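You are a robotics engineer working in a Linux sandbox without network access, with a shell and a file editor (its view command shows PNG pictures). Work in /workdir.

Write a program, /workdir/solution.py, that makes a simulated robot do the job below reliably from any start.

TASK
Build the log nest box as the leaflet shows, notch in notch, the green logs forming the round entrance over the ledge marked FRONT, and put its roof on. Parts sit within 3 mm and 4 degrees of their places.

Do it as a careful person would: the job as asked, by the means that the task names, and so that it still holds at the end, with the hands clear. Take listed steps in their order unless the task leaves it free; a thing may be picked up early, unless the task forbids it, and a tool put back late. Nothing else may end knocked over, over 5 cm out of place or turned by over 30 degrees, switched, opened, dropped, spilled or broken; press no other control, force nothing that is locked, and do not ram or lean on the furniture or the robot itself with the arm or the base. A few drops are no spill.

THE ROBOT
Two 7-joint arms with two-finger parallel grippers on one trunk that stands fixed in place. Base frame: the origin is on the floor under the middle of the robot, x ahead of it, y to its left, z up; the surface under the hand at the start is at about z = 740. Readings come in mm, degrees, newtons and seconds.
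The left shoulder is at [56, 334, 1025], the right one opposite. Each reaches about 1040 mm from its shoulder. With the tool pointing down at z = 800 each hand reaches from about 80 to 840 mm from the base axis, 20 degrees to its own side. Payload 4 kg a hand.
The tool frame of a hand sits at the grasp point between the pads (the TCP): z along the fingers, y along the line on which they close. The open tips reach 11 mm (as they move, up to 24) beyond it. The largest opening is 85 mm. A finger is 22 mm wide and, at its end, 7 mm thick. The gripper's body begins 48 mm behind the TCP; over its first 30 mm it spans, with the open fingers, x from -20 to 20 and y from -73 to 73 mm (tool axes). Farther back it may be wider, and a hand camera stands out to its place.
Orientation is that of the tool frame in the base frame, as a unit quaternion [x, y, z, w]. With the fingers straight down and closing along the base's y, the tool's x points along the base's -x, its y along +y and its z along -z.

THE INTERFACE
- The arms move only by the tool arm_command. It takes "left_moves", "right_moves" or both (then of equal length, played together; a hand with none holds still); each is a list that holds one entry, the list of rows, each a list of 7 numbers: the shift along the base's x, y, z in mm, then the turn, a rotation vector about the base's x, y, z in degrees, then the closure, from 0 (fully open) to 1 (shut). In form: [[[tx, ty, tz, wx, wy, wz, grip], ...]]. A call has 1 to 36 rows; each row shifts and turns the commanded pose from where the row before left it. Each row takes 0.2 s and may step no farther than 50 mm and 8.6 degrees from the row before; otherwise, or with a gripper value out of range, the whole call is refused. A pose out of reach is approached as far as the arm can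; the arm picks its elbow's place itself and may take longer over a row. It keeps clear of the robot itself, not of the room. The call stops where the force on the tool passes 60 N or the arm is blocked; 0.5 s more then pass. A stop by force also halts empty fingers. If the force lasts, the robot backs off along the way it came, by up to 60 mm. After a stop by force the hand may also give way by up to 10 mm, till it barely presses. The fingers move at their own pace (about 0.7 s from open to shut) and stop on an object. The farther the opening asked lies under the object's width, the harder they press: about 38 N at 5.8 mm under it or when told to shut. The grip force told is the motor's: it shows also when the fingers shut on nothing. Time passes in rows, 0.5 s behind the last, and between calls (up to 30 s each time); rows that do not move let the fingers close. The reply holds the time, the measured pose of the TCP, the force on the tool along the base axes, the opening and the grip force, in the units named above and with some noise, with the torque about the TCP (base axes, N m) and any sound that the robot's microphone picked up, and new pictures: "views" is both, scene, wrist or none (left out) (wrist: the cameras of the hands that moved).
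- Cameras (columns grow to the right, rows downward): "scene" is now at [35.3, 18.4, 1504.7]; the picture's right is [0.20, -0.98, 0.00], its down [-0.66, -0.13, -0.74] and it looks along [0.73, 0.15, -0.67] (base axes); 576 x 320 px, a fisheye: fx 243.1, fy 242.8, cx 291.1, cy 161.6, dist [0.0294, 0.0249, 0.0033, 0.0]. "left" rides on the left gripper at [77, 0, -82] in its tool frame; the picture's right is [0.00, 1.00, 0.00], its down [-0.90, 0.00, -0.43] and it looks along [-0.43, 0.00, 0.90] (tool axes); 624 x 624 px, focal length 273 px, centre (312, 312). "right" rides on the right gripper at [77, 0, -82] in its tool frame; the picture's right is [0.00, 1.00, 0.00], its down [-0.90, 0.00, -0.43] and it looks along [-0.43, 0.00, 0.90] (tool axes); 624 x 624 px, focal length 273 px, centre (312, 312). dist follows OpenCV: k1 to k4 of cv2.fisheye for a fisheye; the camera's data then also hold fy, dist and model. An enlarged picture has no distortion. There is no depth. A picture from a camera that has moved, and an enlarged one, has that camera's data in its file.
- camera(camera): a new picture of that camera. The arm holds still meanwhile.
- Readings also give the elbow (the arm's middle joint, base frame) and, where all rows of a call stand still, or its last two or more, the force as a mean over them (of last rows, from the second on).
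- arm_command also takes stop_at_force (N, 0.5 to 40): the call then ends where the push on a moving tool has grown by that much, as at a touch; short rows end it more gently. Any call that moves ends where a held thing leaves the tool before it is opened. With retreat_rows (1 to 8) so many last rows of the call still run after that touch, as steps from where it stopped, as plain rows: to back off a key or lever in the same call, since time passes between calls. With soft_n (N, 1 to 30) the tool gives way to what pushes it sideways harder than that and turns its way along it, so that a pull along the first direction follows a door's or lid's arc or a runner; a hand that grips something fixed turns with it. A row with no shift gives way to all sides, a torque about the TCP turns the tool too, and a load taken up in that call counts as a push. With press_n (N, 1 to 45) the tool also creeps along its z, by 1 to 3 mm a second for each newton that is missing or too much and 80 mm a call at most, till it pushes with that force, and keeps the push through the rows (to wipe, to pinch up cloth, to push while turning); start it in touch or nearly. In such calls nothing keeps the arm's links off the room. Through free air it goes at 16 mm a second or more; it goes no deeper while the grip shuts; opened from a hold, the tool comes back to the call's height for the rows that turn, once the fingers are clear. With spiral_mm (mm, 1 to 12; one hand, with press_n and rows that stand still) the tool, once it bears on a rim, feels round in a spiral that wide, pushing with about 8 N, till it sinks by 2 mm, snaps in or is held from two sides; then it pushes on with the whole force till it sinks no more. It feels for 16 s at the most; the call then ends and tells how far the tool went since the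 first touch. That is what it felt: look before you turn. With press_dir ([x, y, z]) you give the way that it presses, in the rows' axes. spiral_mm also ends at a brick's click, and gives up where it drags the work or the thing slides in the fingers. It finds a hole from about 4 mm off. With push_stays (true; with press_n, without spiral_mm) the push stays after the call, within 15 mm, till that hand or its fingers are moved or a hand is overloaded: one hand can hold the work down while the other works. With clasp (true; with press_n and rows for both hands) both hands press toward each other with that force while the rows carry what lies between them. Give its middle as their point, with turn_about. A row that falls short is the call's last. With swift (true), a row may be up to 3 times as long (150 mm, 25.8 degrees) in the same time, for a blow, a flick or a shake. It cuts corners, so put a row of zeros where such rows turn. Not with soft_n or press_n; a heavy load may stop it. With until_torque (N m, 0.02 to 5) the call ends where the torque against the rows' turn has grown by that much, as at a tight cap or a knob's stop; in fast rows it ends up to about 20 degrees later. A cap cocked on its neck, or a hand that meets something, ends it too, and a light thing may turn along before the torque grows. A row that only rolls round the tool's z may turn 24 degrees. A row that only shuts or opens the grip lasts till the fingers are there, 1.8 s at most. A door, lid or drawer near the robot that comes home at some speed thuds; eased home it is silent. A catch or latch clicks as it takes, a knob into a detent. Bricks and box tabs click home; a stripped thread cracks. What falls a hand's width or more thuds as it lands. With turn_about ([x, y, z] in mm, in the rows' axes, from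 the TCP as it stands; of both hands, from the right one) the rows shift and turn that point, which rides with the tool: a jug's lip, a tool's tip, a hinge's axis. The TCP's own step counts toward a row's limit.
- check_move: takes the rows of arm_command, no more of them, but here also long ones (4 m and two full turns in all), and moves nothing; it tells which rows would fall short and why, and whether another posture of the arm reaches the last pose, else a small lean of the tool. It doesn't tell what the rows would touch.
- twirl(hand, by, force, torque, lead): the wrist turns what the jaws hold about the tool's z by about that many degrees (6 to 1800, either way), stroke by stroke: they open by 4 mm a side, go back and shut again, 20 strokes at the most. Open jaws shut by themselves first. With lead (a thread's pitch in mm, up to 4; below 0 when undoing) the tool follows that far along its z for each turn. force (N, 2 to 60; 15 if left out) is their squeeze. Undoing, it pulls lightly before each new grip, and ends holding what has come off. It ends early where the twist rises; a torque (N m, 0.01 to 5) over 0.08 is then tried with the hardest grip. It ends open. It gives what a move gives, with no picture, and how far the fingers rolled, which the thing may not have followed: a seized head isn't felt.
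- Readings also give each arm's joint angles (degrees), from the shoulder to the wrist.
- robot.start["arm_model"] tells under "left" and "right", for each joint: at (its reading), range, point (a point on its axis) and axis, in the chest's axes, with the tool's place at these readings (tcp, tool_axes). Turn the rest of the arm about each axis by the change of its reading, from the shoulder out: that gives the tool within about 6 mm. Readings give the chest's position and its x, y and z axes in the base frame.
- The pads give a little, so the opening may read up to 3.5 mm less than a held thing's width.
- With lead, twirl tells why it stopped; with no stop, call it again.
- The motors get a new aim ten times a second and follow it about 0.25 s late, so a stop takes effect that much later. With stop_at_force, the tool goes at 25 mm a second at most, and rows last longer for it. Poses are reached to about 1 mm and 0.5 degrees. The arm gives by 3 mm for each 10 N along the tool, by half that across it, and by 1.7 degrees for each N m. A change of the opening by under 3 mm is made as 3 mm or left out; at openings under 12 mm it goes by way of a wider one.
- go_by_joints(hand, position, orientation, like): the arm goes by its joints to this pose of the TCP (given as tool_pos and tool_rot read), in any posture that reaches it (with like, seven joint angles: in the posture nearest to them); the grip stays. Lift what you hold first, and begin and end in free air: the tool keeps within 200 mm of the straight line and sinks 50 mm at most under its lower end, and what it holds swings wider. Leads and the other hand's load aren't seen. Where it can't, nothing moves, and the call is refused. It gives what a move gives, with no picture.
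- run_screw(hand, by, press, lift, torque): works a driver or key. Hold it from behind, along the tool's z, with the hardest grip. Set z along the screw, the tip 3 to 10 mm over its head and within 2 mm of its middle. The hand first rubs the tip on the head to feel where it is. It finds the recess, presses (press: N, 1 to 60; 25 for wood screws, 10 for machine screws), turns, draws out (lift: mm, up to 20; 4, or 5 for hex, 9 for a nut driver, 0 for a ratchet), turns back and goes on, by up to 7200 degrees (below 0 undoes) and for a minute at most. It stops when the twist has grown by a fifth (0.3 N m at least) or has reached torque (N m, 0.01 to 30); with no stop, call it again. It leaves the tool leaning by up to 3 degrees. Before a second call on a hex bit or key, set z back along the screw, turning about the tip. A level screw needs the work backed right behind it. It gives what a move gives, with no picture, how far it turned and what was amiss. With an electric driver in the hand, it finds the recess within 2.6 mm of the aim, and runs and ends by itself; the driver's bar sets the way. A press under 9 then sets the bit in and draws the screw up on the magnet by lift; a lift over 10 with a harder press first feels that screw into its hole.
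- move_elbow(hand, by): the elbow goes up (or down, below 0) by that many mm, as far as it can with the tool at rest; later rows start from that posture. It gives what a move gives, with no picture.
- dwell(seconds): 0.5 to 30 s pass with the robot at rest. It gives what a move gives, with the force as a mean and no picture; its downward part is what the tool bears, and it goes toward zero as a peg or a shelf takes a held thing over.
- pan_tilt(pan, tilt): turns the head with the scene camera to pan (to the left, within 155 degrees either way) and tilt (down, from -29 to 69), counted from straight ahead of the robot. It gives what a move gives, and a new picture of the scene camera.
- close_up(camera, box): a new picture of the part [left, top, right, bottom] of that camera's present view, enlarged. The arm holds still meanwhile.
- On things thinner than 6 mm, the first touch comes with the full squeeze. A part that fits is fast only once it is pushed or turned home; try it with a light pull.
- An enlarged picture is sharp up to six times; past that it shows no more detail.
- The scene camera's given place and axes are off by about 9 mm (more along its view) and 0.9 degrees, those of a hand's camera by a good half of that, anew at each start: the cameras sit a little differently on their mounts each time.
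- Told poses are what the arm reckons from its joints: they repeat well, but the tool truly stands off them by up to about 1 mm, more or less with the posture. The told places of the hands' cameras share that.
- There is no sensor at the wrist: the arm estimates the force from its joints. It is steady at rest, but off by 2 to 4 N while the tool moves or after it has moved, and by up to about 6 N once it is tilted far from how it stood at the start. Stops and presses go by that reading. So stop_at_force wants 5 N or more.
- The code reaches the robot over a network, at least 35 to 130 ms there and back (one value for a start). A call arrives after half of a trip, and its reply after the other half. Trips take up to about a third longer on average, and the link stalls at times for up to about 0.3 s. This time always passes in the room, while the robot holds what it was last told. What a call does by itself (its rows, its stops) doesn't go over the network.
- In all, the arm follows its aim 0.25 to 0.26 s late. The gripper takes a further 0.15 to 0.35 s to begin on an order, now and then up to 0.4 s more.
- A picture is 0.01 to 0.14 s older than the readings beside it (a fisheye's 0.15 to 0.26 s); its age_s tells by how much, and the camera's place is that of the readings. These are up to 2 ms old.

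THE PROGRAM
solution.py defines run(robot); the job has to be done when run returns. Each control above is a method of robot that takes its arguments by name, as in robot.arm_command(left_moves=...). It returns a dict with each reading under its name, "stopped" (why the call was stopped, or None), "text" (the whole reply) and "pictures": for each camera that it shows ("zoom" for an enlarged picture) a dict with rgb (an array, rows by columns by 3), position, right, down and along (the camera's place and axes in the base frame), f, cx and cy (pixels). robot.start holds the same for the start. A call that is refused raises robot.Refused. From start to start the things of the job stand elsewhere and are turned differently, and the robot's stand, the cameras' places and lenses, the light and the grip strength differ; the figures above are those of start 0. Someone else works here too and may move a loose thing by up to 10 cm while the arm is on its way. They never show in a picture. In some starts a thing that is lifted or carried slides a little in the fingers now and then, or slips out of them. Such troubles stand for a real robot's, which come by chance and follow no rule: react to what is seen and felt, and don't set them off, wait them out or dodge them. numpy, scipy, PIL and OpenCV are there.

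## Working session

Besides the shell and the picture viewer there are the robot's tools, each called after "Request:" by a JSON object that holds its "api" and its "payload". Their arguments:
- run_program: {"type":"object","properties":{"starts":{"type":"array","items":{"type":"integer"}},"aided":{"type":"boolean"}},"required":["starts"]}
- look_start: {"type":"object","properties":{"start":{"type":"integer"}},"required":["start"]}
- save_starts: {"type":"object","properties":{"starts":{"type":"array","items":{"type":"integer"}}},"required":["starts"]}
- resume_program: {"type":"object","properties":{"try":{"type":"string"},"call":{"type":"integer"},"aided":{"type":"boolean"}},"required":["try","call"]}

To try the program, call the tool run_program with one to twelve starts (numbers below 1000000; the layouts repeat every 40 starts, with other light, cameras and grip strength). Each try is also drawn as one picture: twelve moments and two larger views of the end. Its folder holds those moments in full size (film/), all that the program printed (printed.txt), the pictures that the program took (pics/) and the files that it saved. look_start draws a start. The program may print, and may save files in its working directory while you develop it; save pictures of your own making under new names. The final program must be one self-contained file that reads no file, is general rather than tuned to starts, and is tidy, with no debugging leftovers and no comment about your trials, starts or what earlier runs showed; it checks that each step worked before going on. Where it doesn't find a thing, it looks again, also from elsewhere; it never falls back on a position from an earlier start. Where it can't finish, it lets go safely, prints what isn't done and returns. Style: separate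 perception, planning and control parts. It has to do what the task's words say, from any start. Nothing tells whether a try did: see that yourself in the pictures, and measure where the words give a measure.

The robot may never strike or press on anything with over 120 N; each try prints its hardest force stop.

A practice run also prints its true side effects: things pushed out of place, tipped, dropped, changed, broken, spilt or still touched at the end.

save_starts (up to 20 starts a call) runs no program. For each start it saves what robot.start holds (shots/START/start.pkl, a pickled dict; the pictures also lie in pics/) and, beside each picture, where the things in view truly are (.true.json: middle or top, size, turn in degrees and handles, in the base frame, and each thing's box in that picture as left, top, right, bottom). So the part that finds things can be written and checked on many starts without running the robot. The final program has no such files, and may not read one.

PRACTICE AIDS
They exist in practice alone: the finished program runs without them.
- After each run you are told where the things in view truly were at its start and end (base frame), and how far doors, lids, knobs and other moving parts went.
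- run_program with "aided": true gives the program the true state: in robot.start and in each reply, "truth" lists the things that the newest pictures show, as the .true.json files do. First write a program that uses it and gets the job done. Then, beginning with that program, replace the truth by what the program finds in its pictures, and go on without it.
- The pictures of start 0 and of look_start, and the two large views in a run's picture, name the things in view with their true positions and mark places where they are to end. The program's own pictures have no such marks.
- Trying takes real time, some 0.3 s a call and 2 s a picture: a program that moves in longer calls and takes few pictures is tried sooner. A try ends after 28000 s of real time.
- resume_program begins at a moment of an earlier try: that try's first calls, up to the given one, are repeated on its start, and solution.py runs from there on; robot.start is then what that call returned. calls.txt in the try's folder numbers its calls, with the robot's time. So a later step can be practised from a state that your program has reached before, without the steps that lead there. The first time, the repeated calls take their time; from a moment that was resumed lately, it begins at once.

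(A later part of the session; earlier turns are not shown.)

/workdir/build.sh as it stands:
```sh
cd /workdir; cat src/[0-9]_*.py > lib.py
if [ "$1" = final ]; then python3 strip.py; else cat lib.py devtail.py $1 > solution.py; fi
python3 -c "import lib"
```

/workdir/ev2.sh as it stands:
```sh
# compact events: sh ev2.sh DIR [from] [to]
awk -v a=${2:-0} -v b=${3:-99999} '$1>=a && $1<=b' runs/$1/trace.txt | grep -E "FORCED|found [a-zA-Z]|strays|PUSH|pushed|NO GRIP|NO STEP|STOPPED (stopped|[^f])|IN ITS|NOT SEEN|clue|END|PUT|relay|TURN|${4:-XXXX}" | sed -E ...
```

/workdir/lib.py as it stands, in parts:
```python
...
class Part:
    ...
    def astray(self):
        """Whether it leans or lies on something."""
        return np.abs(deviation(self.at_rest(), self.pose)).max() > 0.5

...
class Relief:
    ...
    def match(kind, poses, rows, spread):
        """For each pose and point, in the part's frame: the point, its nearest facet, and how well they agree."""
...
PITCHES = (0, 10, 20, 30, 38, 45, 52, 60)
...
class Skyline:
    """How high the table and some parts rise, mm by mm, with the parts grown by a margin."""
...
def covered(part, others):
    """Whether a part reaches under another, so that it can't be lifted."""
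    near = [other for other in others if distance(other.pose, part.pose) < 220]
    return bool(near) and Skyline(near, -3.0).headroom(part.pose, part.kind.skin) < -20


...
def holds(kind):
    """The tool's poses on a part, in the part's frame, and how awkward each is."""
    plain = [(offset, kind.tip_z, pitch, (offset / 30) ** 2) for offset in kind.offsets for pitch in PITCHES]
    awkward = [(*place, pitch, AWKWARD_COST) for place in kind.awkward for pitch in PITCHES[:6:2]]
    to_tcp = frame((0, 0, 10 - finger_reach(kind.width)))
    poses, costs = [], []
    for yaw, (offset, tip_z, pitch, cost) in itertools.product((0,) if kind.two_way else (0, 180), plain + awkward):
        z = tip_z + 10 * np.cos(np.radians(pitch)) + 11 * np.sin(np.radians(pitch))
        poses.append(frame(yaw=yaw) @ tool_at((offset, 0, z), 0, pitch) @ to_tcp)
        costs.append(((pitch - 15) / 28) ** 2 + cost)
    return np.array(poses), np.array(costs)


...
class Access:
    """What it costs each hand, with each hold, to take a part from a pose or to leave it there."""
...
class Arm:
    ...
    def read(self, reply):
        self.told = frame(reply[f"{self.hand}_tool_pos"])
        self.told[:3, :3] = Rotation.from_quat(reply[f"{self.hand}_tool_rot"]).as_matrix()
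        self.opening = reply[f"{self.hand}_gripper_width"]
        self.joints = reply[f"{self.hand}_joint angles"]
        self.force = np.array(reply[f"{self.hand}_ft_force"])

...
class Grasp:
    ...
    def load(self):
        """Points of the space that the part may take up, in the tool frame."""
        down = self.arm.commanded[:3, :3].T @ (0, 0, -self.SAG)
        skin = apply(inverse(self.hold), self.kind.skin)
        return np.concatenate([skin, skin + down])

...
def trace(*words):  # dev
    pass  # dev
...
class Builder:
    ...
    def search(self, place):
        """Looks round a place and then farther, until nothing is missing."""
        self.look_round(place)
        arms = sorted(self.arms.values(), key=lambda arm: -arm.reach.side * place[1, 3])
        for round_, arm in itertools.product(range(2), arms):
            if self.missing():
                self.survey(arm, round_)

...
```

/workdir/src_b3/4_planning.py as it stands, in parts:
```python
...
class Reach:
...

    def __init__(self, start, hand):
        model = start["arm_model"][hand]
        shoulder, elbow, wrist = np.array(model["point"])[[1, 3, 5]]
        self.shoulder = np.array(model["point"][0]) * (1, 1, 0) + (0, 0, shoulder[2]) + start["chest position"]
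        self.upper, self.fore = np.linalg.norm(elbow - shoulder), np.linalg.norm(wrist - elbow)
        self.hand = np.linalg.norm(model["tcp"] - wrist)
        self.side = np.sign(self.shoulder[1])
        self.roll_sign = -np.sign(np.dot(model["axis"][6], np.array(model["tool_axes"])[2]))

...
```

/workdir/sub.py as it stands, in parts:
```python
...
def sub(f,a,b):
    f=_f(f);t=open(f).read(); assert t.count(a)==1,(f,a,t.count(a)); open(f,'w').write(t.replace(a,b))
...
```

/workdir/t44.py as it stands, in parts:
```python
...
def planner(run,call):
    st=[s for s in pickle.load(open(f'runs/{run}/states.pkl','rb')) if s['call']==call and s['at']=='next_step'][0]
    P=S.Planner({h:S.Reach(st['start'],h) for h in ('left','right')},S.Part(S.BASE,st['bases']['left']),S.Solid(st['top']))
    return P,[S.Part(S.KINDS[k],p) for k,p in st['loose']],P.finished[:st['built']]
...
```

View /workdir/runs/020_start91/film.png

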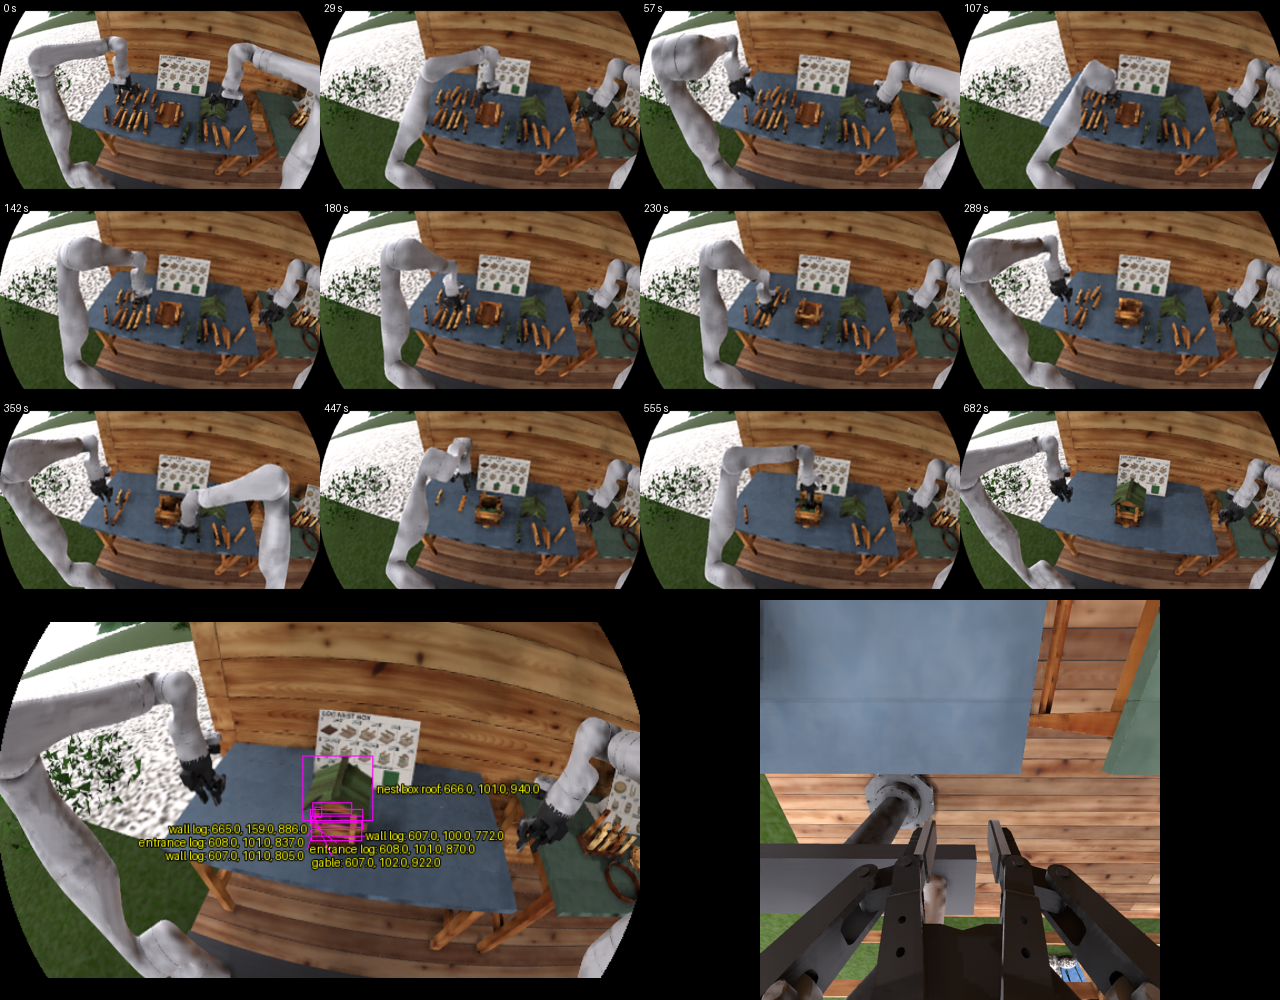

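```bash
cd /workdir
cat > t50.py <<'E'
import re,glob,numpy as np
for d in sorted(glob.glob('runs/01[256]_*')+glob.glob('runs/02*_*')):
    try: L=open(d+'/trace.txt').read().split('\n')
    except: continue
    base=None; last=''
    for i,l in enumerate(L):
        m=re.match(r'\d+ left \[.*?\] \[(.*?)\]',l)
        if m: base=np.array(m.group(1).split(),float)
        if re.match(r'\d+ (step|relay|TURN)',l): last=l
        if 'DROPPED at' in l and 'forced' not in L[i-1] and 'left the tool' in L[i-1]:
            p=np.array(re.search(r'\[(.*?)\]',l).group(1).split(),float)
            q=np.array(re.search(r'\[(.*?)\]',last).group(1).split(),float)
            print(d[5:], last.split('[')[0][:45].ljust(45), 'from pick %3.0f  to base %3.0f z %3.0f'%(np.linalg.norm(p[:2]-q[:2]), np.linalg.norm(p[:2]-base[:2]), p[2]))
E
python3 t50.py
```

```text
015_start41 62 step 4, back wall log wall left            from pick 117  to base 262 z 832
015_start41 110 step 4, front wall log wall left          from pick 125  to base 265 z 832
015_start41 247 step 8, front green log down right        from pick  97  to base 161 z 910
015_start41 286 step 8, front green log down right        from pick  23  to base 196 z 818
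015_start45 182 step 9, right wall log wall right         from pick   5  to base 291 z 820
015_start50 119 step 7, left wall log wall left           from pick 206  to base 164 z 880
015_start50 166 step 7, right wall log wall right         from pick   2  to base 323 z 819
015_start50 250 step 10, back gable gable left            from pick  67  to base 112 z 960
015_start54 97 step 5, left wall log wall left            from pick 258  to base  59 z 880
015_start57 32 step 2, front wall log wall left           from pick   1  to base 333 z 817
015_start57 118 step 5, left wall log wall left           from pick   2  to base 316 z 820
016_start42 241 step 8, back wall log wall left           from pick  34  to base 336 z 883
016_start52 108 step 4, back wall log wall right          from pick   8  to base 280 z 815
016_start52 140 step 4, front wall log wall left          from pick   0  to base 370 z 818
016_start52 216 step 6, back wall log wall left           from pick   7  to base 280 z 818
016_start52 304 step 7, left wall log wall left           from pick   3  to base 276 z 817
016_start52 353 step 7, right wall log wall right         from pick   2  to base 193 z 819
016_start58 23 step 2, back wall log wall right           from pick  85  to base 159 z 833
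016_start58 92 step 3, left wall log wall left            from pick   2  to base 273 z 820
016_start58 419 TURN WALLFLAT left                        from pick  32  to base 152 z 814
016_start58 588 step 5, right wall log wall left          from pick   3  to base 276 z 819
016_start59 38 relay wall left                            from pick  24  to base 137 z 831
016_start59 125 step 4, back wall log wall left           from pick   7  to base 307 z 820
016_start59 346 TURN WALLFLAT left                        from pick  32  to base 182 z 815
016_start59 367 TURN WALLFLAT left                        from pick 123  to base 202 z 829
020_start84 102 step 5, right wall log wall left          from pick   0  to base 302 z 816
020_start84 214 step 9, right wall log wall left          from pick   4  to base 467 z 819
020_start84 235 TURN WALLFLAT left                        from pick 182  to base 314 z 815
020_start88 98 step 6, back wall log wall right           from pick   7  to base 306 z 820
020_start91 147 step 7, right wall log wall left          from pick 201  to base 177 z 865
020_start93 60 step 4, back wall log wall left            from pick   8  to base 286 z 817
020_start93 175 step 9, left wall log wall left           from pick   3  to base 318 z 819
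```

```bash
cd /workdir; cat t44.py; sh ev2.sh 017_start42 0 99999 "DROPPED" 150; cat sub.py; cat resume.py
```

```text
import sys,pickle,time,numpy as np,lib as S
np.set_printoptions(suppress=True,precision=0,linewidth=200)
def planner(run,call):
    st=[s for s in pickle.load(open(f'runs/{run}/states.pkl','rb')) if s['call']==call and s['at']=='next_step'][0]
    P=S.Planner({h:S.Reach(st['start'],h) for h in ('left','right')},S.Part(S.BASE,st['bases']['left']),S.Solid(st['top']))
    return P,[S.Part(S.KINDS[k],p) for k,p in st['loose']],P.finished[:st['built']]
def tell(s):
    if s is None: return None
    if isinstance(s,S.Push): return f"PUSH {s.part.kind.name} {s.hand} {s.part.pose[:3,3]} tip {S.apply(s.start,(0,0,24))} by {s.end[:3,3]-s.start[:3,3]} -> {s.goal[:3,3]} {S.heading(s.goal):.0f}"
    return f"{'slot' if s.slot else 'turn' if s.onward else 'relay'} {s.part.kind.name} {s.hand} {s.part.pose[:3,3]} hold {s.hold[:3,3]} -> {s.goal[:3,3]}"
if __name__=='__main__':
    for a in sys.argv[1:]:
        r,c=a.split(':');P,l,b=planner(r,int(c));t=time.time();print(a,tell(P.next_step(l,b)),round(time.time()-t,1),'s')
0 PUSH WALLFLAT left [727.3 81 896.2] [-0.6 -0 180 ] [626.8 82.1 916.1] [656.8 81.8 916.1] [747.3 80.8 896.2]
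3 pushed False [0.2 0.2 0.2 -0.1 0.1 0.2] [0.4 -2 -0.4]
20 strays 
25 clue [978 219]
25 clue [966 -42]
32 strays 
37 clue [966 -45]
43 strays 
49 clue [975 186]
52 strays 
58 NO STEP
74 strays WALLFLAT [691 78 838] [1 74] 2 r568.86
85 PUSH WALLFLAT left [690.6 77.7 838.3] [-43.6 -0 180 ] [669.3 111 929.7] [670 81 929.7] [691 60.8 838.3]
89 pushed False [1.6 1.3 2.3 0.3 -0.1 -0.1] [2.3 0.7 2.3]
106 strays wall [703 70 836] [32 -58] -163 r844.86
106 PUSH wall left [703.5 70.2 836.1] [-41.5 -0 200 ] [642.1 71.3 916.2] [679.5 38.2 916.2] [724.4 51.7 836.1]
109 pushed False [-0.3 -0.8 -0.5 0.1 -0.2 0 ] [-0.3 -1.4 -0.4]
126 strays WALLFLAT [711 30 830] [-17 -52] -146 r711.82
126 NO STEP
141 strays WALLFLAT [711 31 830] [17 52] 34 r776.83
153 END 330 MB 151 s cpu
import glob
def _f(f): return glob.glob(f'/workdir/src/{str(f)[0]}_*.py')[0]
def sub(f,a,b):
    f=_f(f);t=open(f).read(); assert t.count(a)==1,(f,a,t.count(a)); open(f,'w').write(t.replace(a,b))
def between(f,a,b,new):
    f=_f(f);t=open(f).read(); i=t.index(a); j=t.index(b,i) if b else len(t); open(f,'w').write(t[:i]+new+t[j:])
"""python3 resume.py RUN:CALL ... [test.py]: solution.py that goes on from the states dumped at these calls"""
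import sys, pickle, base64, os, numpy as np
out=[]
for a in [a for a in sys.argv[1:] if ':' in a]:
    r,c=a.split(':');S=pickle.load(open(f'runs/{r}/states.pkl','rb'));st=[s for s in S if s['call']==int(c)]
    if not st: print([(s['call'],s['at'][:5]) for s in S]);continue
    L=pickle.load(open(f'runs/{r}/log.pkl','rb'))[int(c)][2]
    out.append(dict(st[0],where=np.r_[L['left_tool_pos'],L['right_tool_pos']]));print(a,st[0]['at'])
os.system('sh build.sh '+' '.join(a for a in sys.argv[1:] if ':' not in a))
open('solution.py','a').write('\n_STATES = pickle.loads(base64.b64decode(%r))\n' % base64.b64encode(pickle.dumps(out)))
```

```bash
cd /workdir; cat > e1.py <<'E'
from sub import *
sub(4,"for place in kind.awkward for pitch in PITCHES[:6:2]]","for place in kind.awkward for pitch in PITCHES[::2]]")
E
python3 e1.py; sh build.sh; python3 t44.py 017_start42:0 017_start42:85 017_start42:106 017_start42:126
cat > t51.py <<'E'
from t44 import *
for c in (85,106,126):
    P,l,b=planner('017_start42',c)
    part=[p for p in l if p.astray()][0]
    print(c,part.kind.name,part.pose[:3,3],part.pose[:3,:3].round(2).tolist(), 'covered',S.covered(part,b))
    for kind,pose in [(part.kind,part.pose)]:
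        for sk in ([],[S.Skyline(b,1.0)],[S.Skyline(b+l,1.0)]):
            A=S.Access(P.reaches,kind,pose,sk)
            print(np.isfinite(A.costs).sum(axis=1), A.costs.min())
E
python3 t51.py
```

```text
017_start42:0 PUSH WALLFLAT left [727.  81. 896.] tip [627.  82. 892.] by [30. -0.  0.] -> [747.  81. 896.] 179 1.7 s
017_start42:85 PUSH WALLFLAT left [691.  78. 838.] tip [669. 111. 906.] by [  1. -30.   0.] -> [691.  61. 838.] 11 1.2 s
017_start42:106 PUSH wall left [703.  70. 836.] tip [647.  77. 894.] by [ 37. -33.   0.] -> [724.  52. 836.] -141 1.3 s
017_start42:126 None 1.4 s
85 WALLFLAT [691.  78. 838.] [[0.28, -0.02, 0.96], [0.01, 1.0, 0.02], [-0.96, 0.0, 0.28]] covered False
[0 0] inf
[0 0] inf
[0 0] inf
106 wall [703.  70. 836.] [[-0.48, 0.72, 0.51], [-0.15, -0.63, 0.76], [0.87, 0.29, 0.41]] covered False
[33  0] 0.6158516229676829
[0 0] inf
[0 0] inf
126 WALLFLAT [711.  30. 830.] [[-0.5, 0.33, 0.8], [-0.34, -0.92, 0.17], [0.8, -0.19, 0.57]] covered False
[0 1] 5.202920922073231
[0 0] inf
[0 0] inf
```

```bash
cd /workdir; cp src_b3/4_planning.py src/; cat strip.py; sh build.sh final; wc solution.py; python3 -m pyflakes solution.py 2>&1 | head; python3 - <<'E'
import ast,re,collections
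t=open('solution.py').read()
tree=ast.parse(t)
names=collections.Counter(re.findall(r'[A-Za-z_]\w*',re.sub(r'""".*?"""|#[^\n]*','',t,flags=re.S)))
for n in ast.walk(tree):
    if isinstance(n,(ast.FunctionDef,ast.ClassDef)) and names[n.name]<2: print('unused',n.name)
    if isinstance(n,ast.FunctionDef):
        body=' '.join(ast.unparse(b) for b in n.body)
        for a in n.args.args:
            if a.arg!='self' and not re.search(r'\b'+a.arg+r'\b',body): print('unused arg',n.name,a.arg)
        st={x.id for x in ast.walk(n) if isinstance(x,ast.Name) and isinstance(x.ctx,ast.Store)}
        ld={x.id for x in ast.walk(n) if isinstance(x,ast.Name) and isinstance(x.ctx,ast.Load)}
        if st-ld-{'_'}: print('unused var',n.name,st-ld)
    if isinstance(n,ast.Attribute) and isinstance(n.ctx,ast.Store) and names[n.attr]<2: print('unused attr',n.attr)
for n in tree.body:
    if isinstance(n,ast.Assign):
        for x in n.targets:
            if isinstance(x,ast.Name) and names[x.id]<2: print('unused const',x.id)
    if isinstance(n,(ast.Import,ast.ImportFrom)):
        for a in n.names:
            if names[(a.asname or a.name)]<2: print('unused import',a.name)
print([n.name for n in ast.walk(tree) if isinstance(n,(ast.FunctionDef,ast.ClassDef)) and not ast.get_docstring(n) and n.name!='__init__'])
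E
```

```text
import re
t=open('lib.py').read()
t=''.join(l for l in t.splitlines(True) if not l.rstrip().endswith('# dev'))
t=re.sub(r'\n{4,}','\n\n\n',t).rstrip()+'\n'
open('solution.py','w').write(t)
print('lines',t.count('\n'),'long',[i+1 for i,l in enumerate(t.splitlines()) if len(l)>120])
lines 2000 long [1204, 1212, 1279, 1727]
 2000 11551 99415 solution.py
python3.13: No module named pyflakes
unused run
unused var candidates {'score'}
['inverse', 'raised', 'heading', 'wrap', 'box', 'gable_pieces', 'make_base', 'Part', 'leaflet', 'sample', 'shapes_of', 'cheapest', 'resembling', 'run', 'cut', 'turns_into', 'calibrate', 'reframe', 'pixels', 'moved', 'radius', 'standard', 'clear_pixels', 'level', 'slant', 'rate', 'merit', 'alike', 'base_pose', 'place', 'misfit', 'wrist', 'azimuth', 'line', 'in_front', 'placement', 'others', 'read', 'pose', 'view_of', 'send', 'rise', 'grip', 'holding', 'height_over', 'empty_slots', 'missing', 'back_limit', 'park', 'take_turn', 'neighbours', 'note_filled', 'carry_out', 'fill_next_slot', 'build', 'in_the_open', 'strain', 'stations', 'later', 'gap', 'hindrance', 'jam', 'trespass', 'cost', 'rough_cost', 'near']
```

```bash
cd /workdir; for d in runs/020_*; do echo "== $d"; grep -E "^[0-9]+ (left|right) " $d/trace.txt; python3 - $d <<'E'
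import sys,pickle,numpy as np
S=pickle.load(open(sys.argv[1]+'/states.pkl','rb'))[-1]
print({h:(np.round(np.median(o),2),np.round(np.std(o),2),len(o)) for h,o in S['off'].items() if o}, {h:b[:2,3].round(2) for h,b in S['bases'].items()})
E
done; ls runs/020_start81; grep -E "step|check|set|borne|slide|grip" runs/020_start81/trace.txt | head -50
```

```text
== runs/020_start81
12 left [-0.5  0.1 12.6  0.2 -0.2 -0.2] [664.9  48.6 739. ] -0.14
23 right [-1.  -1.7 10.5  0.1 -0.  -0.2] [665.3  50.2 739.8] -0.02
{'left': (np.float64(0.48), np.float64(0.18), 13), 'right': (np.float64(-0.27), np.float64(0.07), 5)} {'left': array([664.94,  48.58]), 'right': array([665.27,  50.18])}
== runs/020_start82
12 left [-0.2 -2.2 12.5 -0.2  0.4 -1. ] [715.1  50.7 738.5] -0.02
23 right [ 2.5  1.7 -6.5 -0.2  0.  -0.4] [715.7  49.3 739.5] 0.15
{'left': (np.float64(-0.13), np.float64(0.26), 16), 'right': (np.float64(1.12), np.float64(0.16), 2)} {'left': array([715.14,  50.75]), 'right': array([715.69,  49.29])}
== runs/020_start84
12 left [ 0.4 -5.3  2.7 -0.2  0.4  0.5] [665.4  99.6 739.2] -0.2
23 right [-1.9 -1.6  4.5 -0.  -0.2 -0.4] [664.9  99.4 740. ] -0.04
{'left': (np.float64(-0.39), np.float64(0.19), 19), 'right': (np.float64(0.8), np.float64(0.43), 3)} {'left': array([665.37,  99.56]), 'right': array([664.93,  99.37])}
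== runs/020_start86
12 left [ 3.4 -2.9  2.3  0.3  0.2  0.1] [665.3   0.5 739.4] 0.01
23 right [-2.1 -1.3  4.2  0.3 -0.4 -0.4] [665.7  -0.2 739.9] 0.11
{'left': (np.float64(0.36), np.float64(0.23), 11), 'right': (np.float64(0.53), np.float64(0.4), 7)} {'left': array([6.653e+02, 4.900e-01]), 'right': array([ 6.657e+02, -2.100e-01])}
== runs/020_start88
12 left [-3.5  0.8  0.6 -0.2  0.   0.4] [665.7  -0.9 739.4] -0.28
23 right [ 0.8  8.1 -3.7 -0.3 -0.7  0.2] [664.6  -1.7 738.9] -0.0
{'left': (np.float64(-0.61), np.float64(0.49), 14), 'right': (np.float64(0.61), np.float64(0.25), 7)} {'left': array([665.71,  -0.92]), 'right': array([664.57,  -1.67])}
== runs/020_start91
12 left [ 0.6 -2.8 -3.6  0.5  0.  -0.1] [665.4  99.2 739.3] -0.06
23 right [ 1.   1.8 -3.1  0.  -0.7  0.1] [664.1  99.9 739.9] 0.05
{'left': (np.float64(0.54), np.float64(0.19), 16), 'right': (np.float64(0.96), np.float64(0.11), 4)} {'left': array([665.37,  99.22]), 'right': array([664.14,  99.87])}
== runs/020_start93
12 left [ 5.2  7.   7.7 -0.3  0.3  0.1] [715.5  49.7 739.2] -0.16
23 right [ 2.8  5.2 -6.9  0.5 -0.  -0.3] [714.7  48.  740.8] 0.01
{'left': (np.float64(-0.41), np.float64(0.33), 17), 'right': (np.float64(1.44), np.float64(0.16), 3)} {'left': array([715.49,  49.67]), 'right': array([714.7 ,  48.01])}
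== runs/020_start95
12 left [ 4.4 -5.1  6.9  0.4 -0.1  0.3] [665.4 100.9 739.1] -0.04
23 right [-0.8 -4.1  6.5 -0.1  0.5 -0.2] [666.5  99.7 739.8] 0.07
{'left': (np.float64(-0.21), np.float64(0.28), 15), 'right': (np.float64(0.78), np.float64(0.17), 3)} {'left': array([665.43, 100.95]), 'right': array([666.46,  99.66])}
calls.txt
film
film.png
log.pkl
pics
printed.txt
solution.py
states.pkl
trace.txt
23 step 2, back wall log wall left [717.1 190.7 756. ] [ -8.5  20.  180. ] [-4.8  0.  17.3] 36.0 
28   grip 20.1 [-0.2  0.   0.1 -0.4  0.2  0.2] [ 0.5 -0.6  0.2]
30     slide [0. 0. 0.] 0.73
31   set True [-1.   0.7  5.8  0.  -0.   0.1] [-0.3  0.   0.9]
32     slide [0. 0. 0.] 0.73
32   borne [-0.2  1.5  5.8  0.4 -0.  -0. ] [-4.7  2.6 13.3]
34   set True [-0.2  0.2  6.2  0.   0.3 -0.1] [ 0.3  0.7 -0.3]
35     slide [0. 0. 0.] 0.69
35   borne [-0.4  0.1  5.9  0.2  0.1 -0.1] [-7.   4.1 13.9]
37   set False [-1.1  0.  -0.2 -0.2  0.   0. ] [2.  2.4 2.8]
39   check [-0.7  1.  -1.3 -1.9  1.2 -0.2] 0.77
39 step 2, front wall log wall right [529.8 202.8 756. ] [  7.8  10.  180. ] [-2.4  0.  16.5] 36.0 
58 step 2, front wall log wall left [594.7 211.4 756. ] [  8.1  10.  180. ] [-2.4  0.  16.5] 36.0 
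62   grip 20.1 [ 0.1 -0.1  0.2  0.   0.  -0.3] [ 0.4 -0.6  0.6]
64     slide [0. 0. 0.] 0.73
65   set True [-0.8 -0.3  5.5  0.2  0.3 -0.2] [-1.   0.8  0.2]
66     slide [0. 0. 0.] 0.76
66   borne [-0.8 -0.1  5.4  0.2  0.3 -0.1] [-5.8  4.9 12.9]
68   set True [-0.1  0.1  7.8 -0.3  0.1  0.2] [-0.8  1.3  1. ]
69     slide [0.  0.  0.5] 0.72
69   borne [ 0.   0.1  7.7 -0.  -0.6  0.4] [-6.3  4.5 14.3]
71   set False [-0.9  1.1  0.  -0.1 -0.2  0.1] [1.5 1.3 2.3]
73   check [-0.5  0.4 -1.2  1.8  0.8 -0.1] 0.72
73 step 3, left wall log wall left [531.6 348.9 756. ] [  8.8   0.  180. ] [ 0.  0. 15.] 36.0 
77   grip 20.1 [ 0.1  0.1 -0.1  0.  -0.   0. ] [0.2 1.  1.8]
79     slide [0. 0. 0.] 0.87
80   set False [-0.2 -0.1 -0.   0.  -0.1  0. ] [-2.6  0.4  5.1]
82   check [-0.1 -0.2 -1.   0.7 -0.5 -0. ] 0.76
82 step 3, right wall log wall left [814.8 371.6 756. ] [ -0.8  20.  180. ] [-4.8  0.  17.3] 36.0 
86   grip 20.1 [-0.1 -0.2 -0.5  0.  -0.1  0.1] [0.8 0.5 1.5]
88     slide [0. 0. 0.] 0.86
89   set False [ 0.5 -0.5  0.3 -0.1  0.1  0.2] [ 0.6 -0.1  3.5]
91   check [ 0.8 -0.8 -0.5  0.3 -0.3  0.2] 0.74
91 step 4, back wall log wall left [728.8 423.1 756. ] [ -1.6  20.  180. ] [-4.8  0.  17.3] 36.0 
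95   grip 20.1 [ 0.   0.1 -0.2 -0.2  0.   0.2] [0.5 0.3 1.2]
97     slide [0. 0. 0.] 0.66
98   set False [ 0.  -0.1  0.3 -0.  -0.1 -0.2] [2.  1.  1.9]
100   check [-1.  -0.  -0.7 -1.5  1.1 -0.3] 0.72
100 step 4, front wall log wall left [543.7 417.2 756. ] [  3.3   0.  180. ] [ 0.  0. 15.] 36.0 
104   grip 20.1 [ 0.3  0.5 -0.4  0.1 -0.1  0.1] [0.6 0.2 1.6]
106     slide [0. 0. 0.] 0.71
107   set False [-0.4  0.2  0.   0.  -0.  -0.2] [-1.   0.3  4. ]
109   check [-1.4 -0.3 -1.2  1.8  0.8  0. ] 0.72
109 step 5, left wall log wall left [533.9 488.3 756. ] [ 13.7   0.  180. ] [-0. -0. 15.] 36.0 
113   grip 20.1 [ 0.2  0.1 -0.3  0.4 -0.1  0.1] [ 1.9  0.1 -1.7]
115     slide [0. 0. 0.] 0.83
116   set False [-0.3 -0.1  0.4  0.1  0.1 -0.2] [0.8 0.4 3.4]
118   check [ 0.7 -0.3 -0.5 -0.9 -0.9 -0.3] 0.74
118 step 5, right wall log wall left [723.7 502.4 756. ] [-21.4  10.  180. ] [-2.4 -0.  16.5] 36.0 
122   grip 20.1 [-0.7  0.8 -0.2  0.1  0.2  0.1] [1.7 1.7 0.4]
```

```bash
cd /workdir; ls shots | head -30; f=$(ls shots/0/pics/*.true.json | head -1); head -c 900 $f; ls runs/020_start81/pics | head; ls runs/020_start81/film
```

```text
0
1
10
11
12
13
14
15
16
17
18
19
2
3
4
5
6
7
8
9
{"time_s": 0.0, "things": [{"name": "wall log", "centre": [528.0, 248.0, 756.0], "size": [165.0, 20.0, 32.0], "yaw": 4.0, "tilt": 0, "foot_top_z": [740.0, 772.0], "box": [0, 324, 45, 412]}, {"name": "wall log", "centre": [531.0, 306.0, 756.0], "size": [165.0, 20.0, 32.0], "yaw": -1.0, "tilt": 0, "foot_top_z": [740.0, 772.0], "box": [1, 302, 76, 413]}, {"name": "wall log", "centre": [518.0, 360.0, 756.0], "size": [165.0, 20.0, 32.0], "yaw": -10.0, "tilt": 0, "foot_top_z": [740.0, 772.0], "box": [52, 293, 101, 406]}, {"name": "wall log", "centre": [516.0, 424.0, 756.0], "size": [165.0, 20.0, 32.0], "yaw":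 0.0, "tilt": 0, "foot_top_z": [740.0, 772.0], "box": [93, 292, 151, 406]}, {"name": "wall log", "centre": [541.0, 468.0, 756.0], "size": [165.0, 20.0, 32.0], "yaw": -3.0, "tilt": 0, "foot_top_z": [740.0, 772.0], "box": [137, 309, 174, 389]}, {"name": "wall log", "centre": [515.0, 550.0, 7000_left.json
000_left.png
000_right.json
000_right.png
000_scene.json
000_scene.png
005_left.json
005_left.png
006_left.json
006_left.png
00_0s.png
01_30s.png
02_57s.png
03_103s.png
04_132s.png
05_172s.png
06_217s.png
07_272s.png
08_340s.png
09_420s.png
10_520s.png
11_624s.png
```

```bash
cd /workdir; cat rp.py; head -20 runs/020_start81/calls.txt
```

```text
"""replay helpers: rebuild views of a run"""
import re, sys, pickle, numpy as np, cv2, dev, lib as S
from PIL import Image
def calib(d):
    out={}
    for l in open(d+'/trace.txt'):
        m=re.match(r'\d+ (left|right) \[(.*?)\] \[(.*?)\] (\S+)',l)
        if m: out[m[1]]=(np.array(m[2].split(),float),np.array(m[3].split(),float),float(m[4]))
    return out
class Run:
    def __init__(s,d):
        s.d=d;s.L=dev.load_log(d);s.cal=calib(d);s.tint={}
        for h in ('left','right'):
            s.tint[h]=np.median([dev.view_of(s.L[i][2],h).table_tint() for i in s.idx(h)[:5]],axis=0)
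        s.base=S.Part(S.BASE,S.frame((*s.cal['left'][1][:2],740),s.cal['left'][2]))
    def idx(s,h,a=1,b=10**6): return [i for i,e in enumerate(s.L) if a<=i<=b and h in e[2]['pictures']]
    def view(s,i,h=None,cal=True):
        h=h or [c for c in s.L[i][2]['pictures'] if c!='scene'][0]
        v=dev.view_of(s.L[i][2],h).balance(s.tint[h]);v.call=i;v.hand=h
        return v.calibrate(s.cal[h][0]).reframe(s.base.pose@S.inverse(S.frame((*s.cal[h][1][:2],740),s.cal[h][2]))) if cal else v
    def views(s,a,b): return [s.view(i) for i in range(a,b+1) if s.L[i][2]['pictures']]
    def built(s,n): return [s.base]+[S.Part(sl.kind,s.base.pose@sl.pose) for sl in S.leaflet()[:n]]
1 6.0 s arm_command
2 12.0 s arm_command
3 13.7 s arm_command
4 16.0 s arm_command
5 18.2 s arm_command
6 20.5 s arm_command
7 22.7 s arm_command
8 29.5 s arm_command
9 33.6 s arm_command
10 37.5 s arm_command
11 40.5 s arm_command
12 43.6 s arm_command
13 48.3 s arm_command
14 50.0 s arm_command
15 52.2 s arm_command
16 54.6 s arm_command
17 56.9 s arm_command
18 59.1 s arm_command
19 63.4 s arm_command
20 65.8 s arm_command
```

```bash
cd /workdir; sh build.sh; tail -2 solution.py
```

```text
        trace('END', resource.getrusage(resource.RUSAGE_SELF).ru_maxrss // 1000, 'MB', round(time.process_time()), 's cpu')
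        pickle.dump(rec.log, open('log.pkl', 'wb')); pickle.dump(states, open('states.pkl', 'wb'))
```

Request:
{"api": "run_program", "payload": {"starts": [80,83,85,87,89,90,92,94], "aided": true}}

```text
start 80: the program ran to its end; ended at 1902 s after 1000 calls; force stops 0; side effects: none; picture: runs/021_start80/film.png
truly, at the start (base frame, mm): wall log middle [528.0, 248.0, 756.0], turned 4.0 degrees; wall log middle [531.0, 306.0, 756.0], turned -1.0 degrees; wall log middle [518.0, 360.0, 756.0], turned -10.0 degrees; wall log middle [516.0, 424.0, 756.0], turned 0.0 degrees; wall log middle [541.0, 468.0, 756.0], turned -3.0 degrees; wall log middle [515.0, 550.0, 756.0], turned 1.0 degrees; wall log middle [719.0, 229.0, 756.0], turned 11.0 degrees; wall log middle [716.0, 310.0, 756.0], turned 3.0 degrees; entrance log middle [556.0, -48.0, 756.0], turned -12.0 degrees; wall log middle [747.0, 368.0, 756.0], turned -2.0 degrees; wall log middle [711.0, 414.0, 756.0], turned 3.0 degrees; wall log middle [729.0, 465.0, 756.0], turned -2.0 degrees; entrance log middle [544.0, -110.0, 756.0], turned 0.0 degrees; wall log middle [777.0, 514.0, 756.0], turned 7.0 degrees; wall log middle [570.0, -156.0, 756.0], turned -7.0 degrees; wall log middle [573.0, -206.0, 756.0], turned -2.0 degrees
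truly, at the end (base frame, mm): wall log middle [608.0, 98.0, 772.0], turned 90.0 degrees; wall log middle [575.0, -443.0, 756.0], turned -30.0 degrees; wall log middle [519.0, 357.0, 756.0], turned -14.0 degrees; wall log middle [516.0, 424.0, 756.0], turned 0.0 degrees; wall log middle [541.0, 468.0, 756.0], turned -3.0 degrees; wall log middle [515.0, 550.0, 756.0], turned 1.0 degrees; wall log middle [724.0, 98.0, 772.0], turned -90.0 degrees; wall log middle [666.0, 156.0, 789.0], turned 0.0 degrees; entrance log middle [556.0, -48.0, 756.0], turned -12.0 degrees; wall log middle [747.0, 368.0, 756.0], turned -2.0 degrees; wall log middle [711.0, 414.0, 756.0], turned 3.0 degrees; wall log middle [729.0, 465.0, 756.0], turned -2.0 degrees; entrance log middle [544.0, -110.0, 756.0], turned 0.0 degrees; wall log middle [777.0, 514.0, 756.0], turned 7.0 degrees; wall log middle [570.0, -156.0, 756.0], turned -7.0 degrees; wall log middle [573.0, -206.0, 756.0], turned -2.0 degrees
Stopped early: a part could not be set in
Not done: step 3, right wall log; step 4, back wall log; step 4, front wall log; step 5, left wall log; step 5, right wall log; step 6, back wall log; step 6, front green log; step 7, left wall log; step 7, right wall log; step 8, back wall log; step 8, front green log; step 9, left wall log; step 9, right wall log; step 10, back gable; step 10, front gable; step 11, roof

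start 83: the program ran to its end; ended at 549 s after 211 calls; force stops 0; side effects: none; picture: runs/021_start83/film.png
truly, at the start (base frame, mm): wall log middle [589.0, 153.0, 756.0], turned 1.0 degrees; wall log middle [584.0, 202.0, 756.0], turned -2.0 degrees; wall log middle [579.0, 270.0, 756.0], turned 1.0 degrees; wall log middle [585.0, 311.0, 756.0], turned 0.0 degrees; wall log middle [582.0, 366.0, 756.0], turned 1.0 degrees; wall log middle [560.0, 425.0, 756.0], turned -7.0 degrees; wall log middle [770.0, 143.0, 756.0], turned -15.0 degrees; wall log middle [780.0, 207.0, 756.0], turned -1.0 degrees; entrance log middle [641.0, -151.0, 756.0], turned -2.0 degrees; wall log middle [786.0, 257.0, 756.0], turned -3.0 degrees; wall log middle [782.0, 309.0, 756.0], turned 1.0 degrees; wall log middle [772.0, 363.0, 756.0], turned 3.0 degrees; entrance log middle [590.0, -211.0, 756.0], turned -12.0 degrees; wall log middle [819.0, 438.0, 756.0], turned -9.0 degrees; wall log middle [575.0, -266.0, 756.0], turned 0.0 degrees; wall log middle [586.0, -318.0, 756.0], turned 11.0 degrees
truly, at the end (base frame, mm): wall log middle [716.0, 58.0, 789.0], turned 0.0 degrees; wall log middle [774.0, -1.0, 870.0], turned 90.0 degrees; wall log middle [716.0, 57.0, 854.0], turned 0.0 degrees; wall log middle [715.0, 57.0, 886.0], turned 0.0 degrees; wall log middle [657.0, 0.0, 772.0], turned -90.0 degrees; wall log middle [715.0, -58.0, 789.0], turned 0.0 degrees; entrance log middle [658.0, -1.0, 837.0], turned 90.0 degrees; wall log middle [658.0, 0.0, 805.0], turned -90.0 degrees; wall log middle [716.0, 57.0, 821.0], turned 0.0 degrees; wall log middle [716.0, -59.0, 821.0], turned 0.0 degrees; entrance log middle [658.0, 0.0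, 870.0], turned 90.0 degrees; wall log middle [716.0, -59.0, 854.0], turned 0.0 degrees; wall log middle [716.0, -59.0, 886.0], turned 0.0 degrees; gable middle [657.0, -1.0, 922.0], turned 90.0 degrees; nest box roof middle [716.0, -1.0, 940.0], turned -90.0 degrees

start 85: the program ran to its end; ended at 630 s after 244 calls; force stops 0; side effects: none; picture: runs/021_start85/film.png
truly, at the start (base frame, mm): wall log middle [593.0, 118.0, 756.0], turned 0.0 degrees; wall log middle [585.0, 172.0, 756.0], turned 0.0 degrees; wall log middle [585.0, 209.0, 756.0], turned -1.0 degrees; wall log middle [560.0, 259.0, 756.0], turned 6.0 degrees; wall log middle [586.0, 308.0, 756.0], turned -3.0 degrees; wall log middle [595.0, 357.0, 756.0], turned 0.0 degrees; wall log middle [695.0, 69.0, 756.0], turned 5.0 degrees; wall log middle [787.0, 150.0, 756.0], turned 2.0 degrees; entrance log middle [602.0, -185.0, 756.0], turned -14.0 degrees; wall log middle [794.0, 206.0, 756.0], turned -2.0 degrees; wall log middle [841.0, 267.0, 756.0], turned -2.0 degrees; wall log middle [788.0, 322.0, 756.0], turned 3.0 degrees; entrance log middle [585.0, -257.0, 756.0], turned -1.0 degrees; wall log middle [815.0, 382.0, 756.0], turned -9.0 degrees; wall log middle [564.0, -301.0, 756.0], turned -5.0 degrees; wall log middle [576.0, -374.0, 756.0], turned 1.0 degrees
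truly, at the end (base frame, mm): wall log middle [714.0, 8.0, 886.0], turned 0.0 degrees; wall log middle [773.0, -50.0, 870.0], turned 90.0 degrees; wall log middle [773.0, -50.0, 805.0], turned 90.0 degrees; wall log middle [658.0, -50.0, 772.0], turned -90.0 degrees; wall log middle [657.0, -51.0, 805.0], turned -90.0 degrees; wall log middle [774.0, -50.0, 772.0], turned 90.0 degrees; wall log middle [773.0, -50.0, 837.0], turned 90.0 degrees; entrance log middle [657.0, -50.0, 837.0], turned -90.0 degrees; wall log middle [716.0, 7.0, 789.0], turned 0.0 degrees; wall log middle [715.0, 8.0, 821.0], turned 0.0 degrees; wall log middle [714.0, 8.0, 854.0], turned 0.0 degrees; entrance log middle [656.0, -50.0, 870.0], turned 90.0 degrees; wall log middle [715.0, -108.0, 854.0], turned 0.0 degrees; wall log middle [714.0, -108.0, 886.0], turned 0.0 degrees; gable middle [656.0, -50.0, 922.0], turned 90.0 degrees; nest box roof middle [715.0, -50.0, 940.0], turned -90.0 degrees

start 87: the program ran to its end; ended at 589 s after 225 calls; force stops 0; side effects: none; picture: runs/021_start87/film.png
truly, at the start (base frame, mm): wall log middle [574.0, 53.0, 756.0], turned -5.0 degrees; wall log middle [576.0, 122.0, 756.0], turned 0.0 degrees; wall log middle [582.0, 171.0, 756.0], turned -2.0 degrees; wall log middle [599.0, 225.0, 756.0], turned 0.0 degrees; wall log middle [585.0, 263.0, 756.0], turned -1.0 degrees; wall log middle [662.0, 366.0, 756.0], turned 5.0 degrees; wall log middle [790.0, 35.0, 756.0], turned 3.0 degrees; wall log middle [771.0, 100.0, 756.0], turned 5.0 degrees; entrance log middle [695.0, -225.0, 756.0], turned 5.0 degrees; wall log middle [779.0, 172.0, 756.0], turned 1.0 degrees; wall log middle [791.0, 221.0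, 756.0], turned -1.0 degrees; wall log middle [780.0, 263.0, 756.0], turned 1.0 degrees; entrance log middle [595.0, -281.0, 756.0], turned -6.0 degrees; wall log middle [729.0, 317.0, 756.0], turned 4.0 degrees; wall log middle [596.0, -361.0, 756.0], turned 10.0 degrees; wall log middle [585.0, -411.0, 756.0], turned 0.0 degrees
truly, at the end (base frame, mm): wall log middle [715.0, -158.0, 789.0], turned 0.0 degrees; wall log middle [716.0, -158.0, 821.0], turned 0.0 degrees; wall log middle [774.0, -100.0, 805.0], turned 90.0 degrees; wall log middle [775.0, -99.0, 870.0], turned 90.0 degrees; wall log middle [774.0, -100.0, 772.0], turned 90.0 degrees; wall log middle [657.0, -100.0, 772.0], turned -90.0 degrees; entrance log middle [659.0, -100.0, 837.0], turned -90.0 degrees; wall log middle [658.0, -100.0, 805.0], turned -90.0 degrees; wall log middle [717.0, -41.0, 886.0], turned 0.0 degrees; entrance log middle [659.0, -100.0, 870.0], turned 90.0 degrees; wall log middle [716.0, -158.0, 854.0], turned 0.0 degrees; wall log middle [717.0, -157.0, 886.0], turned 0.0 degrees; gable middle [659.0, -99.0, 922.0], turned 90.0 degrees; nest box roof middle [716.0, -98.0, 940.0], turned -90.0 degrees

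start 89: the program ran to its end; ended at 598 s after 220 calls; force stops 0; side effects: none; picture: runs/021_start89/film.png
truly, at the start (base frame, mm): wall log middle [546.0, 160.0, 756.0], turned 4.0 degrees; wall log middle [535.0, 207.0, 756.0], turned 0.0 degrees; wall log middle [551.0, 256.0, 756.0], turned 7.0 degrees; wall log middle [535.0, 311.0, 756.0], turned 0.0 degrees; wall log middle [537.0, 369.0, 756.0], turned -1.0 degrees; wall log middle [545.0, 462.0, 756.0], turned -4.0 degrees; wall log middle [762.0, 140.0, 756.0], turned 1.0 degrees; wall log middle [783.0, 190.0, 756.0], turned -3.0 degrees; entrance log middle [511.0, -163.0, 756.0], turned 3.0 degrees; wall log middle [813.0, 264.0, 756.0], turned -180.0 degrees; wall log middle [735.0, 306.0, 756.0], turned -2.0 degrees; wall log middle [747.0, 353.0, 756.0], turned -2.0 degrees; entrance log middle [535.0, -207.0, 756.0], turned -1.0 degrees; wall log middle [727.0, 433.0, 756.0], turned -15.0 degrees; wall log middle [528.0, -266.0, 756.0], turned 6.0 degrees; wall log middle [510.0, -316.0, 756.0], turned 1.0 degrees
truly, at the end (base frame, mm): wall log middle [723.0, -1.0, 772.0], turned 90.0 degrees; wall log middle [723.0, -1.0, 837.0], turned 90.0 degrees; wall log middle [607.0, -1.0, 805.0], turned -90.0 degrees; wall log middle [665.0, 57.0, 854.0], turned 0.0 degrees; wall log middle [665.0, 57.0, 886.0], turned 0.0 degrees; wall log middle [607.0, 0.0, 772.0], turned -90.0 degrees; wall log middle [665.0, 58.0, 789.0], turned 0.0 degrees; entrance log middle [607.0, 0.0, 837.0], turned -90.0 degrees; wall log middle [665.0, -59.0, 886.0], turned 180.0 degrees; wall log middle [664.0, -59.0, 854.0], turned 0.0 degrees; wall log middle [666.0, 57.0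, 821.0], turned 0.0 degrees; entrance log middle [607.0, -1.0, 870.0], turned -90.0 degrees; wall log middle [723.0, -1.0, 805.0], turned -91.0 degrees; wall log middle [723.0, -1.0, 870.0], turned -90.0 degrees; gable middle [607.0, 0.0, 922.0], turned 90.0 degrees; nest box roof middle [666.0, -1.0, 940.0], turned -90.0 degrees

start 90: the program ran to its end; ended at 686 s after 262 calls; force stops 0; side effects: none; picture: runs/021_start90/film.png
truly, at the start (base frame, mm): wall log middle [546.0, 96.0, 756.0], turned -9.0 degrees; wall log middle [519.0, 159.0, 756.0], turned -6.0 degrees; wall log middle [519.0, 211.0, 756.0], turned 5.0 degrees; wall log middle [521.0, 273.0, 756.0], turned -1.0 degrees; wall log middle [540.0, 318.0, 756.0], turned -4.0 degrees; wall log middle [559.0, 410.0, 756.0], turned -6.0 degrees; wall log middle [762.0, 97.0, 756.0], turned 3.0 degrees; wall log middle [756.0, 169.0, 756.0], turned -2.0 degrees; entrance log middle [518.0, -172.0, 756.0], turned 8.0 degrees; wall log middle [714.0, 223.0, 756.0], turned -1.0 degrees; wall log middle [707.0, 268.0, 756.0], turned -2.0 degrees; wall log middle [730.0, 313.0, 756.0], turned 1.0 degrees; entrance log middle [528.0, -256.0, 756.0], turned -2.0 degrees; wall log middle [778.0, 391.0, 756.0], turned -4.0 degrees; wall log middle [533.0, -306.0, 756.0], turned 4.0 degrees; wall log middle [587.0, -364.0, 756.0], turned -5.0 degrees
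truly, at the end (base frame, mm): wall log middle [607.0, -49.0, 805.0], turned -90.0 degrees; wall log middle [665.0, 8.0, 886.0], turned 0.0 degrees; wall log middle [665.0, -108.0, 789.0], turned -1.0 degrees; wall log middle [607.0, -50.0, 772.0], turned -90.0 degrees; entrance log middle [607.0, -50.0, 837.0], turned -90.0 degrees; wall log middle [665.0, 8.0, 821.0], turned -1.0 degrees; wall log middle [665.0, 8.0, 854.0], turned 0.0 degrees; entrance log middle [607.0, -50.0, 870.0], turned -90.0 degrees; wall log middle [665.0, -108.0, 886.0], turned 0.0 degrees; wall log middle [665.0, -108.0, 821.0], turned -1.0 degrees; wall log middle [665.0, -108.0, 854.0], turned 0.0 degrees; gable middle [723.0, -50.0, 922.0], turned 90.0 degrees; gable middle [608.0, -50.0, 922.0], turned 90.0 degrees; nest box roof middle [665.0, -50.0, 940.0], turned -90.0 degrees

start 92: the program ran to its end; ended at 654 s after 252 calls; force stops 0; side effects: none; picture: runs/021_start92/film.png
truly, at the start (base frame, mm): wall log middle [570.0, 116.0, 756.0], turned -1.0 degrees; wall log middle [514.0, 181.0, 756.0], turned 0.0 degrees; wall log middle [520.0, 235.0, 756.0], turned -7.0 degrees; wall log middle [518.0, 287.0, 756.0], turned -1.0 degrees; wall log middle [521.0, 342.0, 756.0], turned -1.0 degrees; wall log middle [583.0, 476.0, 756.0], turned 6.0 degrees; wall log middle [755.0, 121.0, 756.0], turned 1.0 degrees; wall log middle [730.0, 192.0, 756.0], turned -2.0 degrees; entrance log middle [570.0, -140.0, 756.0], turned 6.0 degrees; wall log middle [735.0, 259.0, 756.0], turned -1.0 degrees; wall log middle [740.0, 309.0, 756.0], turned 5.0 degrees; wall log middle [757.0, 374.0, 756.0], turned 2.0 degrees; entrance log middle [578.0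, -200.0, 756.0], turned -2.0 degrees; wall log middle [766.0, 415.0, 756.0], turned 2.0 degrees; wall log middle [570.0, -264.0, 756.0], turned 8.0 degrees; wall log middle [537.0, -312.0, 756.0], turned 0.0 degrees
truly, at the end (base frame, mm): wall log middle [723.0, -1.0, 772.0], turned 90.0 degrees; wall log middle [723.0, -1.0, 805.0], turned 90.0 degrees; wall log middle [723.0, 0.0, 837.0], turned 90.0 degrees; wall log middle [723.0, -1.0, 870.0], turned 90.0 degrees; wall log middle [665.0, 57.0, 854.0], turned 0.0 degrees; wall log middle [607.0, 0.0, 772.0], turned -90.0 degrees; wall log middle [665.0, 58.0, 789.0], turned 0.0 degrees; entrance log middle [607.0, 0.0, 837.0], turned 90.0 degrees; wall log middle [665.0, 58.0, 821.0], turned 0.0 degrees; wall log middle [664.0, 57.0, 886.0], turned -1.0 degrees; entrance log middle [607.0, 0.0, 870.0], turned 90.0 degrees; wall log middle [664.0, -59.0, 886.0], turned -1.0 degrees; wall log middle [607.0, -1.0, 805.0], turned 90.0 degrees; gable middle [606.0, 0.0, 922.0], turned -90.0 degrees; nest box roof middle [665.0, -1.0, 940.0], turned -91.0 degrees

start 94: the program ran to its end; ended at 1266 s after 482 calls; force stops 0; side effects: none; picture: runs/021_start94/film.png
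truly, at the start (base frame, mm): wall log middle [534.0, 164.0, 756.0], turned 2.0 degrees; wall log middle [527.0, 217.0, 756.0], turned -3.0 degrees; wall log middle [524.0, 269.0, 756.0], turned -4.0 degrees; wall log middle [518.0, 321.0, 756.0], turned 3.0 degrees; wall log middle [538.0, 363.0, 756.0], turned 2.0 degrees; wall log middle [582.0, 476.0, 756.0], turned 0.0 degrees; wall log middle [727.0, 133.0, 756.0], turned -7.0 degrees; wall log middle [755.0, 187.0, 756.0], turned 1.0 degrees; entrance log middle [533.0, -126.0, 756.0], turned -6.0 degrees; wall log middle [769.0, 250.0, 756.0], turned -5.0 degrees; wall log middle [747.0, 303.0, 756.0], turned -7.0 degrees; wall log middle [770.0, 363.0, 756.0], turned 10.0 degrees; entrance log middle [529.0, -203.0, 756.0], turned -2.0 degrees; wall log middle [771.0, 443.0, 756.0], turned 13.0 degrees; wall log middle [540.0, -262.0, 756.0], turned -5.0 degrees; wall log middle [537.0, -315.0, 756.0], turned 4.0 degrees
truly, at the end (base frame, mm): wall log middle [665.0, -58.0, 789.0], turned 0.0 degrees; wall log middle [723.0, 0.0, 870.0], turned 90.0 degrees; wall log middle [666.0, 58.0, 886.0], turned 0.0 degrees; wall log middle [666.0, -58.0, 886.0], turned 0.0 degrees; wall log middle [607.0, 0.0, 772.0], turned -90.0 degrees; entrance log middle [607.0, 1.0, 837.0], turned 90.0 degrees; wall log middle [608.0, 0.0, 805.0], turned -90.0 degrees; entrance log middle [607.0, 0.0, 870.0], turned -90.0 degrees; wall log middle [665.0, -57.0, 854.0], turned 0.0 degrees; wall log middle [665.0, -57.0, 821.0], turned 0.0 degrees; gable middle [608.0, -1.0, 922.0], turned 91.0 degrees; nest box roof middle [665.0, -1.0, 940.0], turned -90.0 degrees
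```

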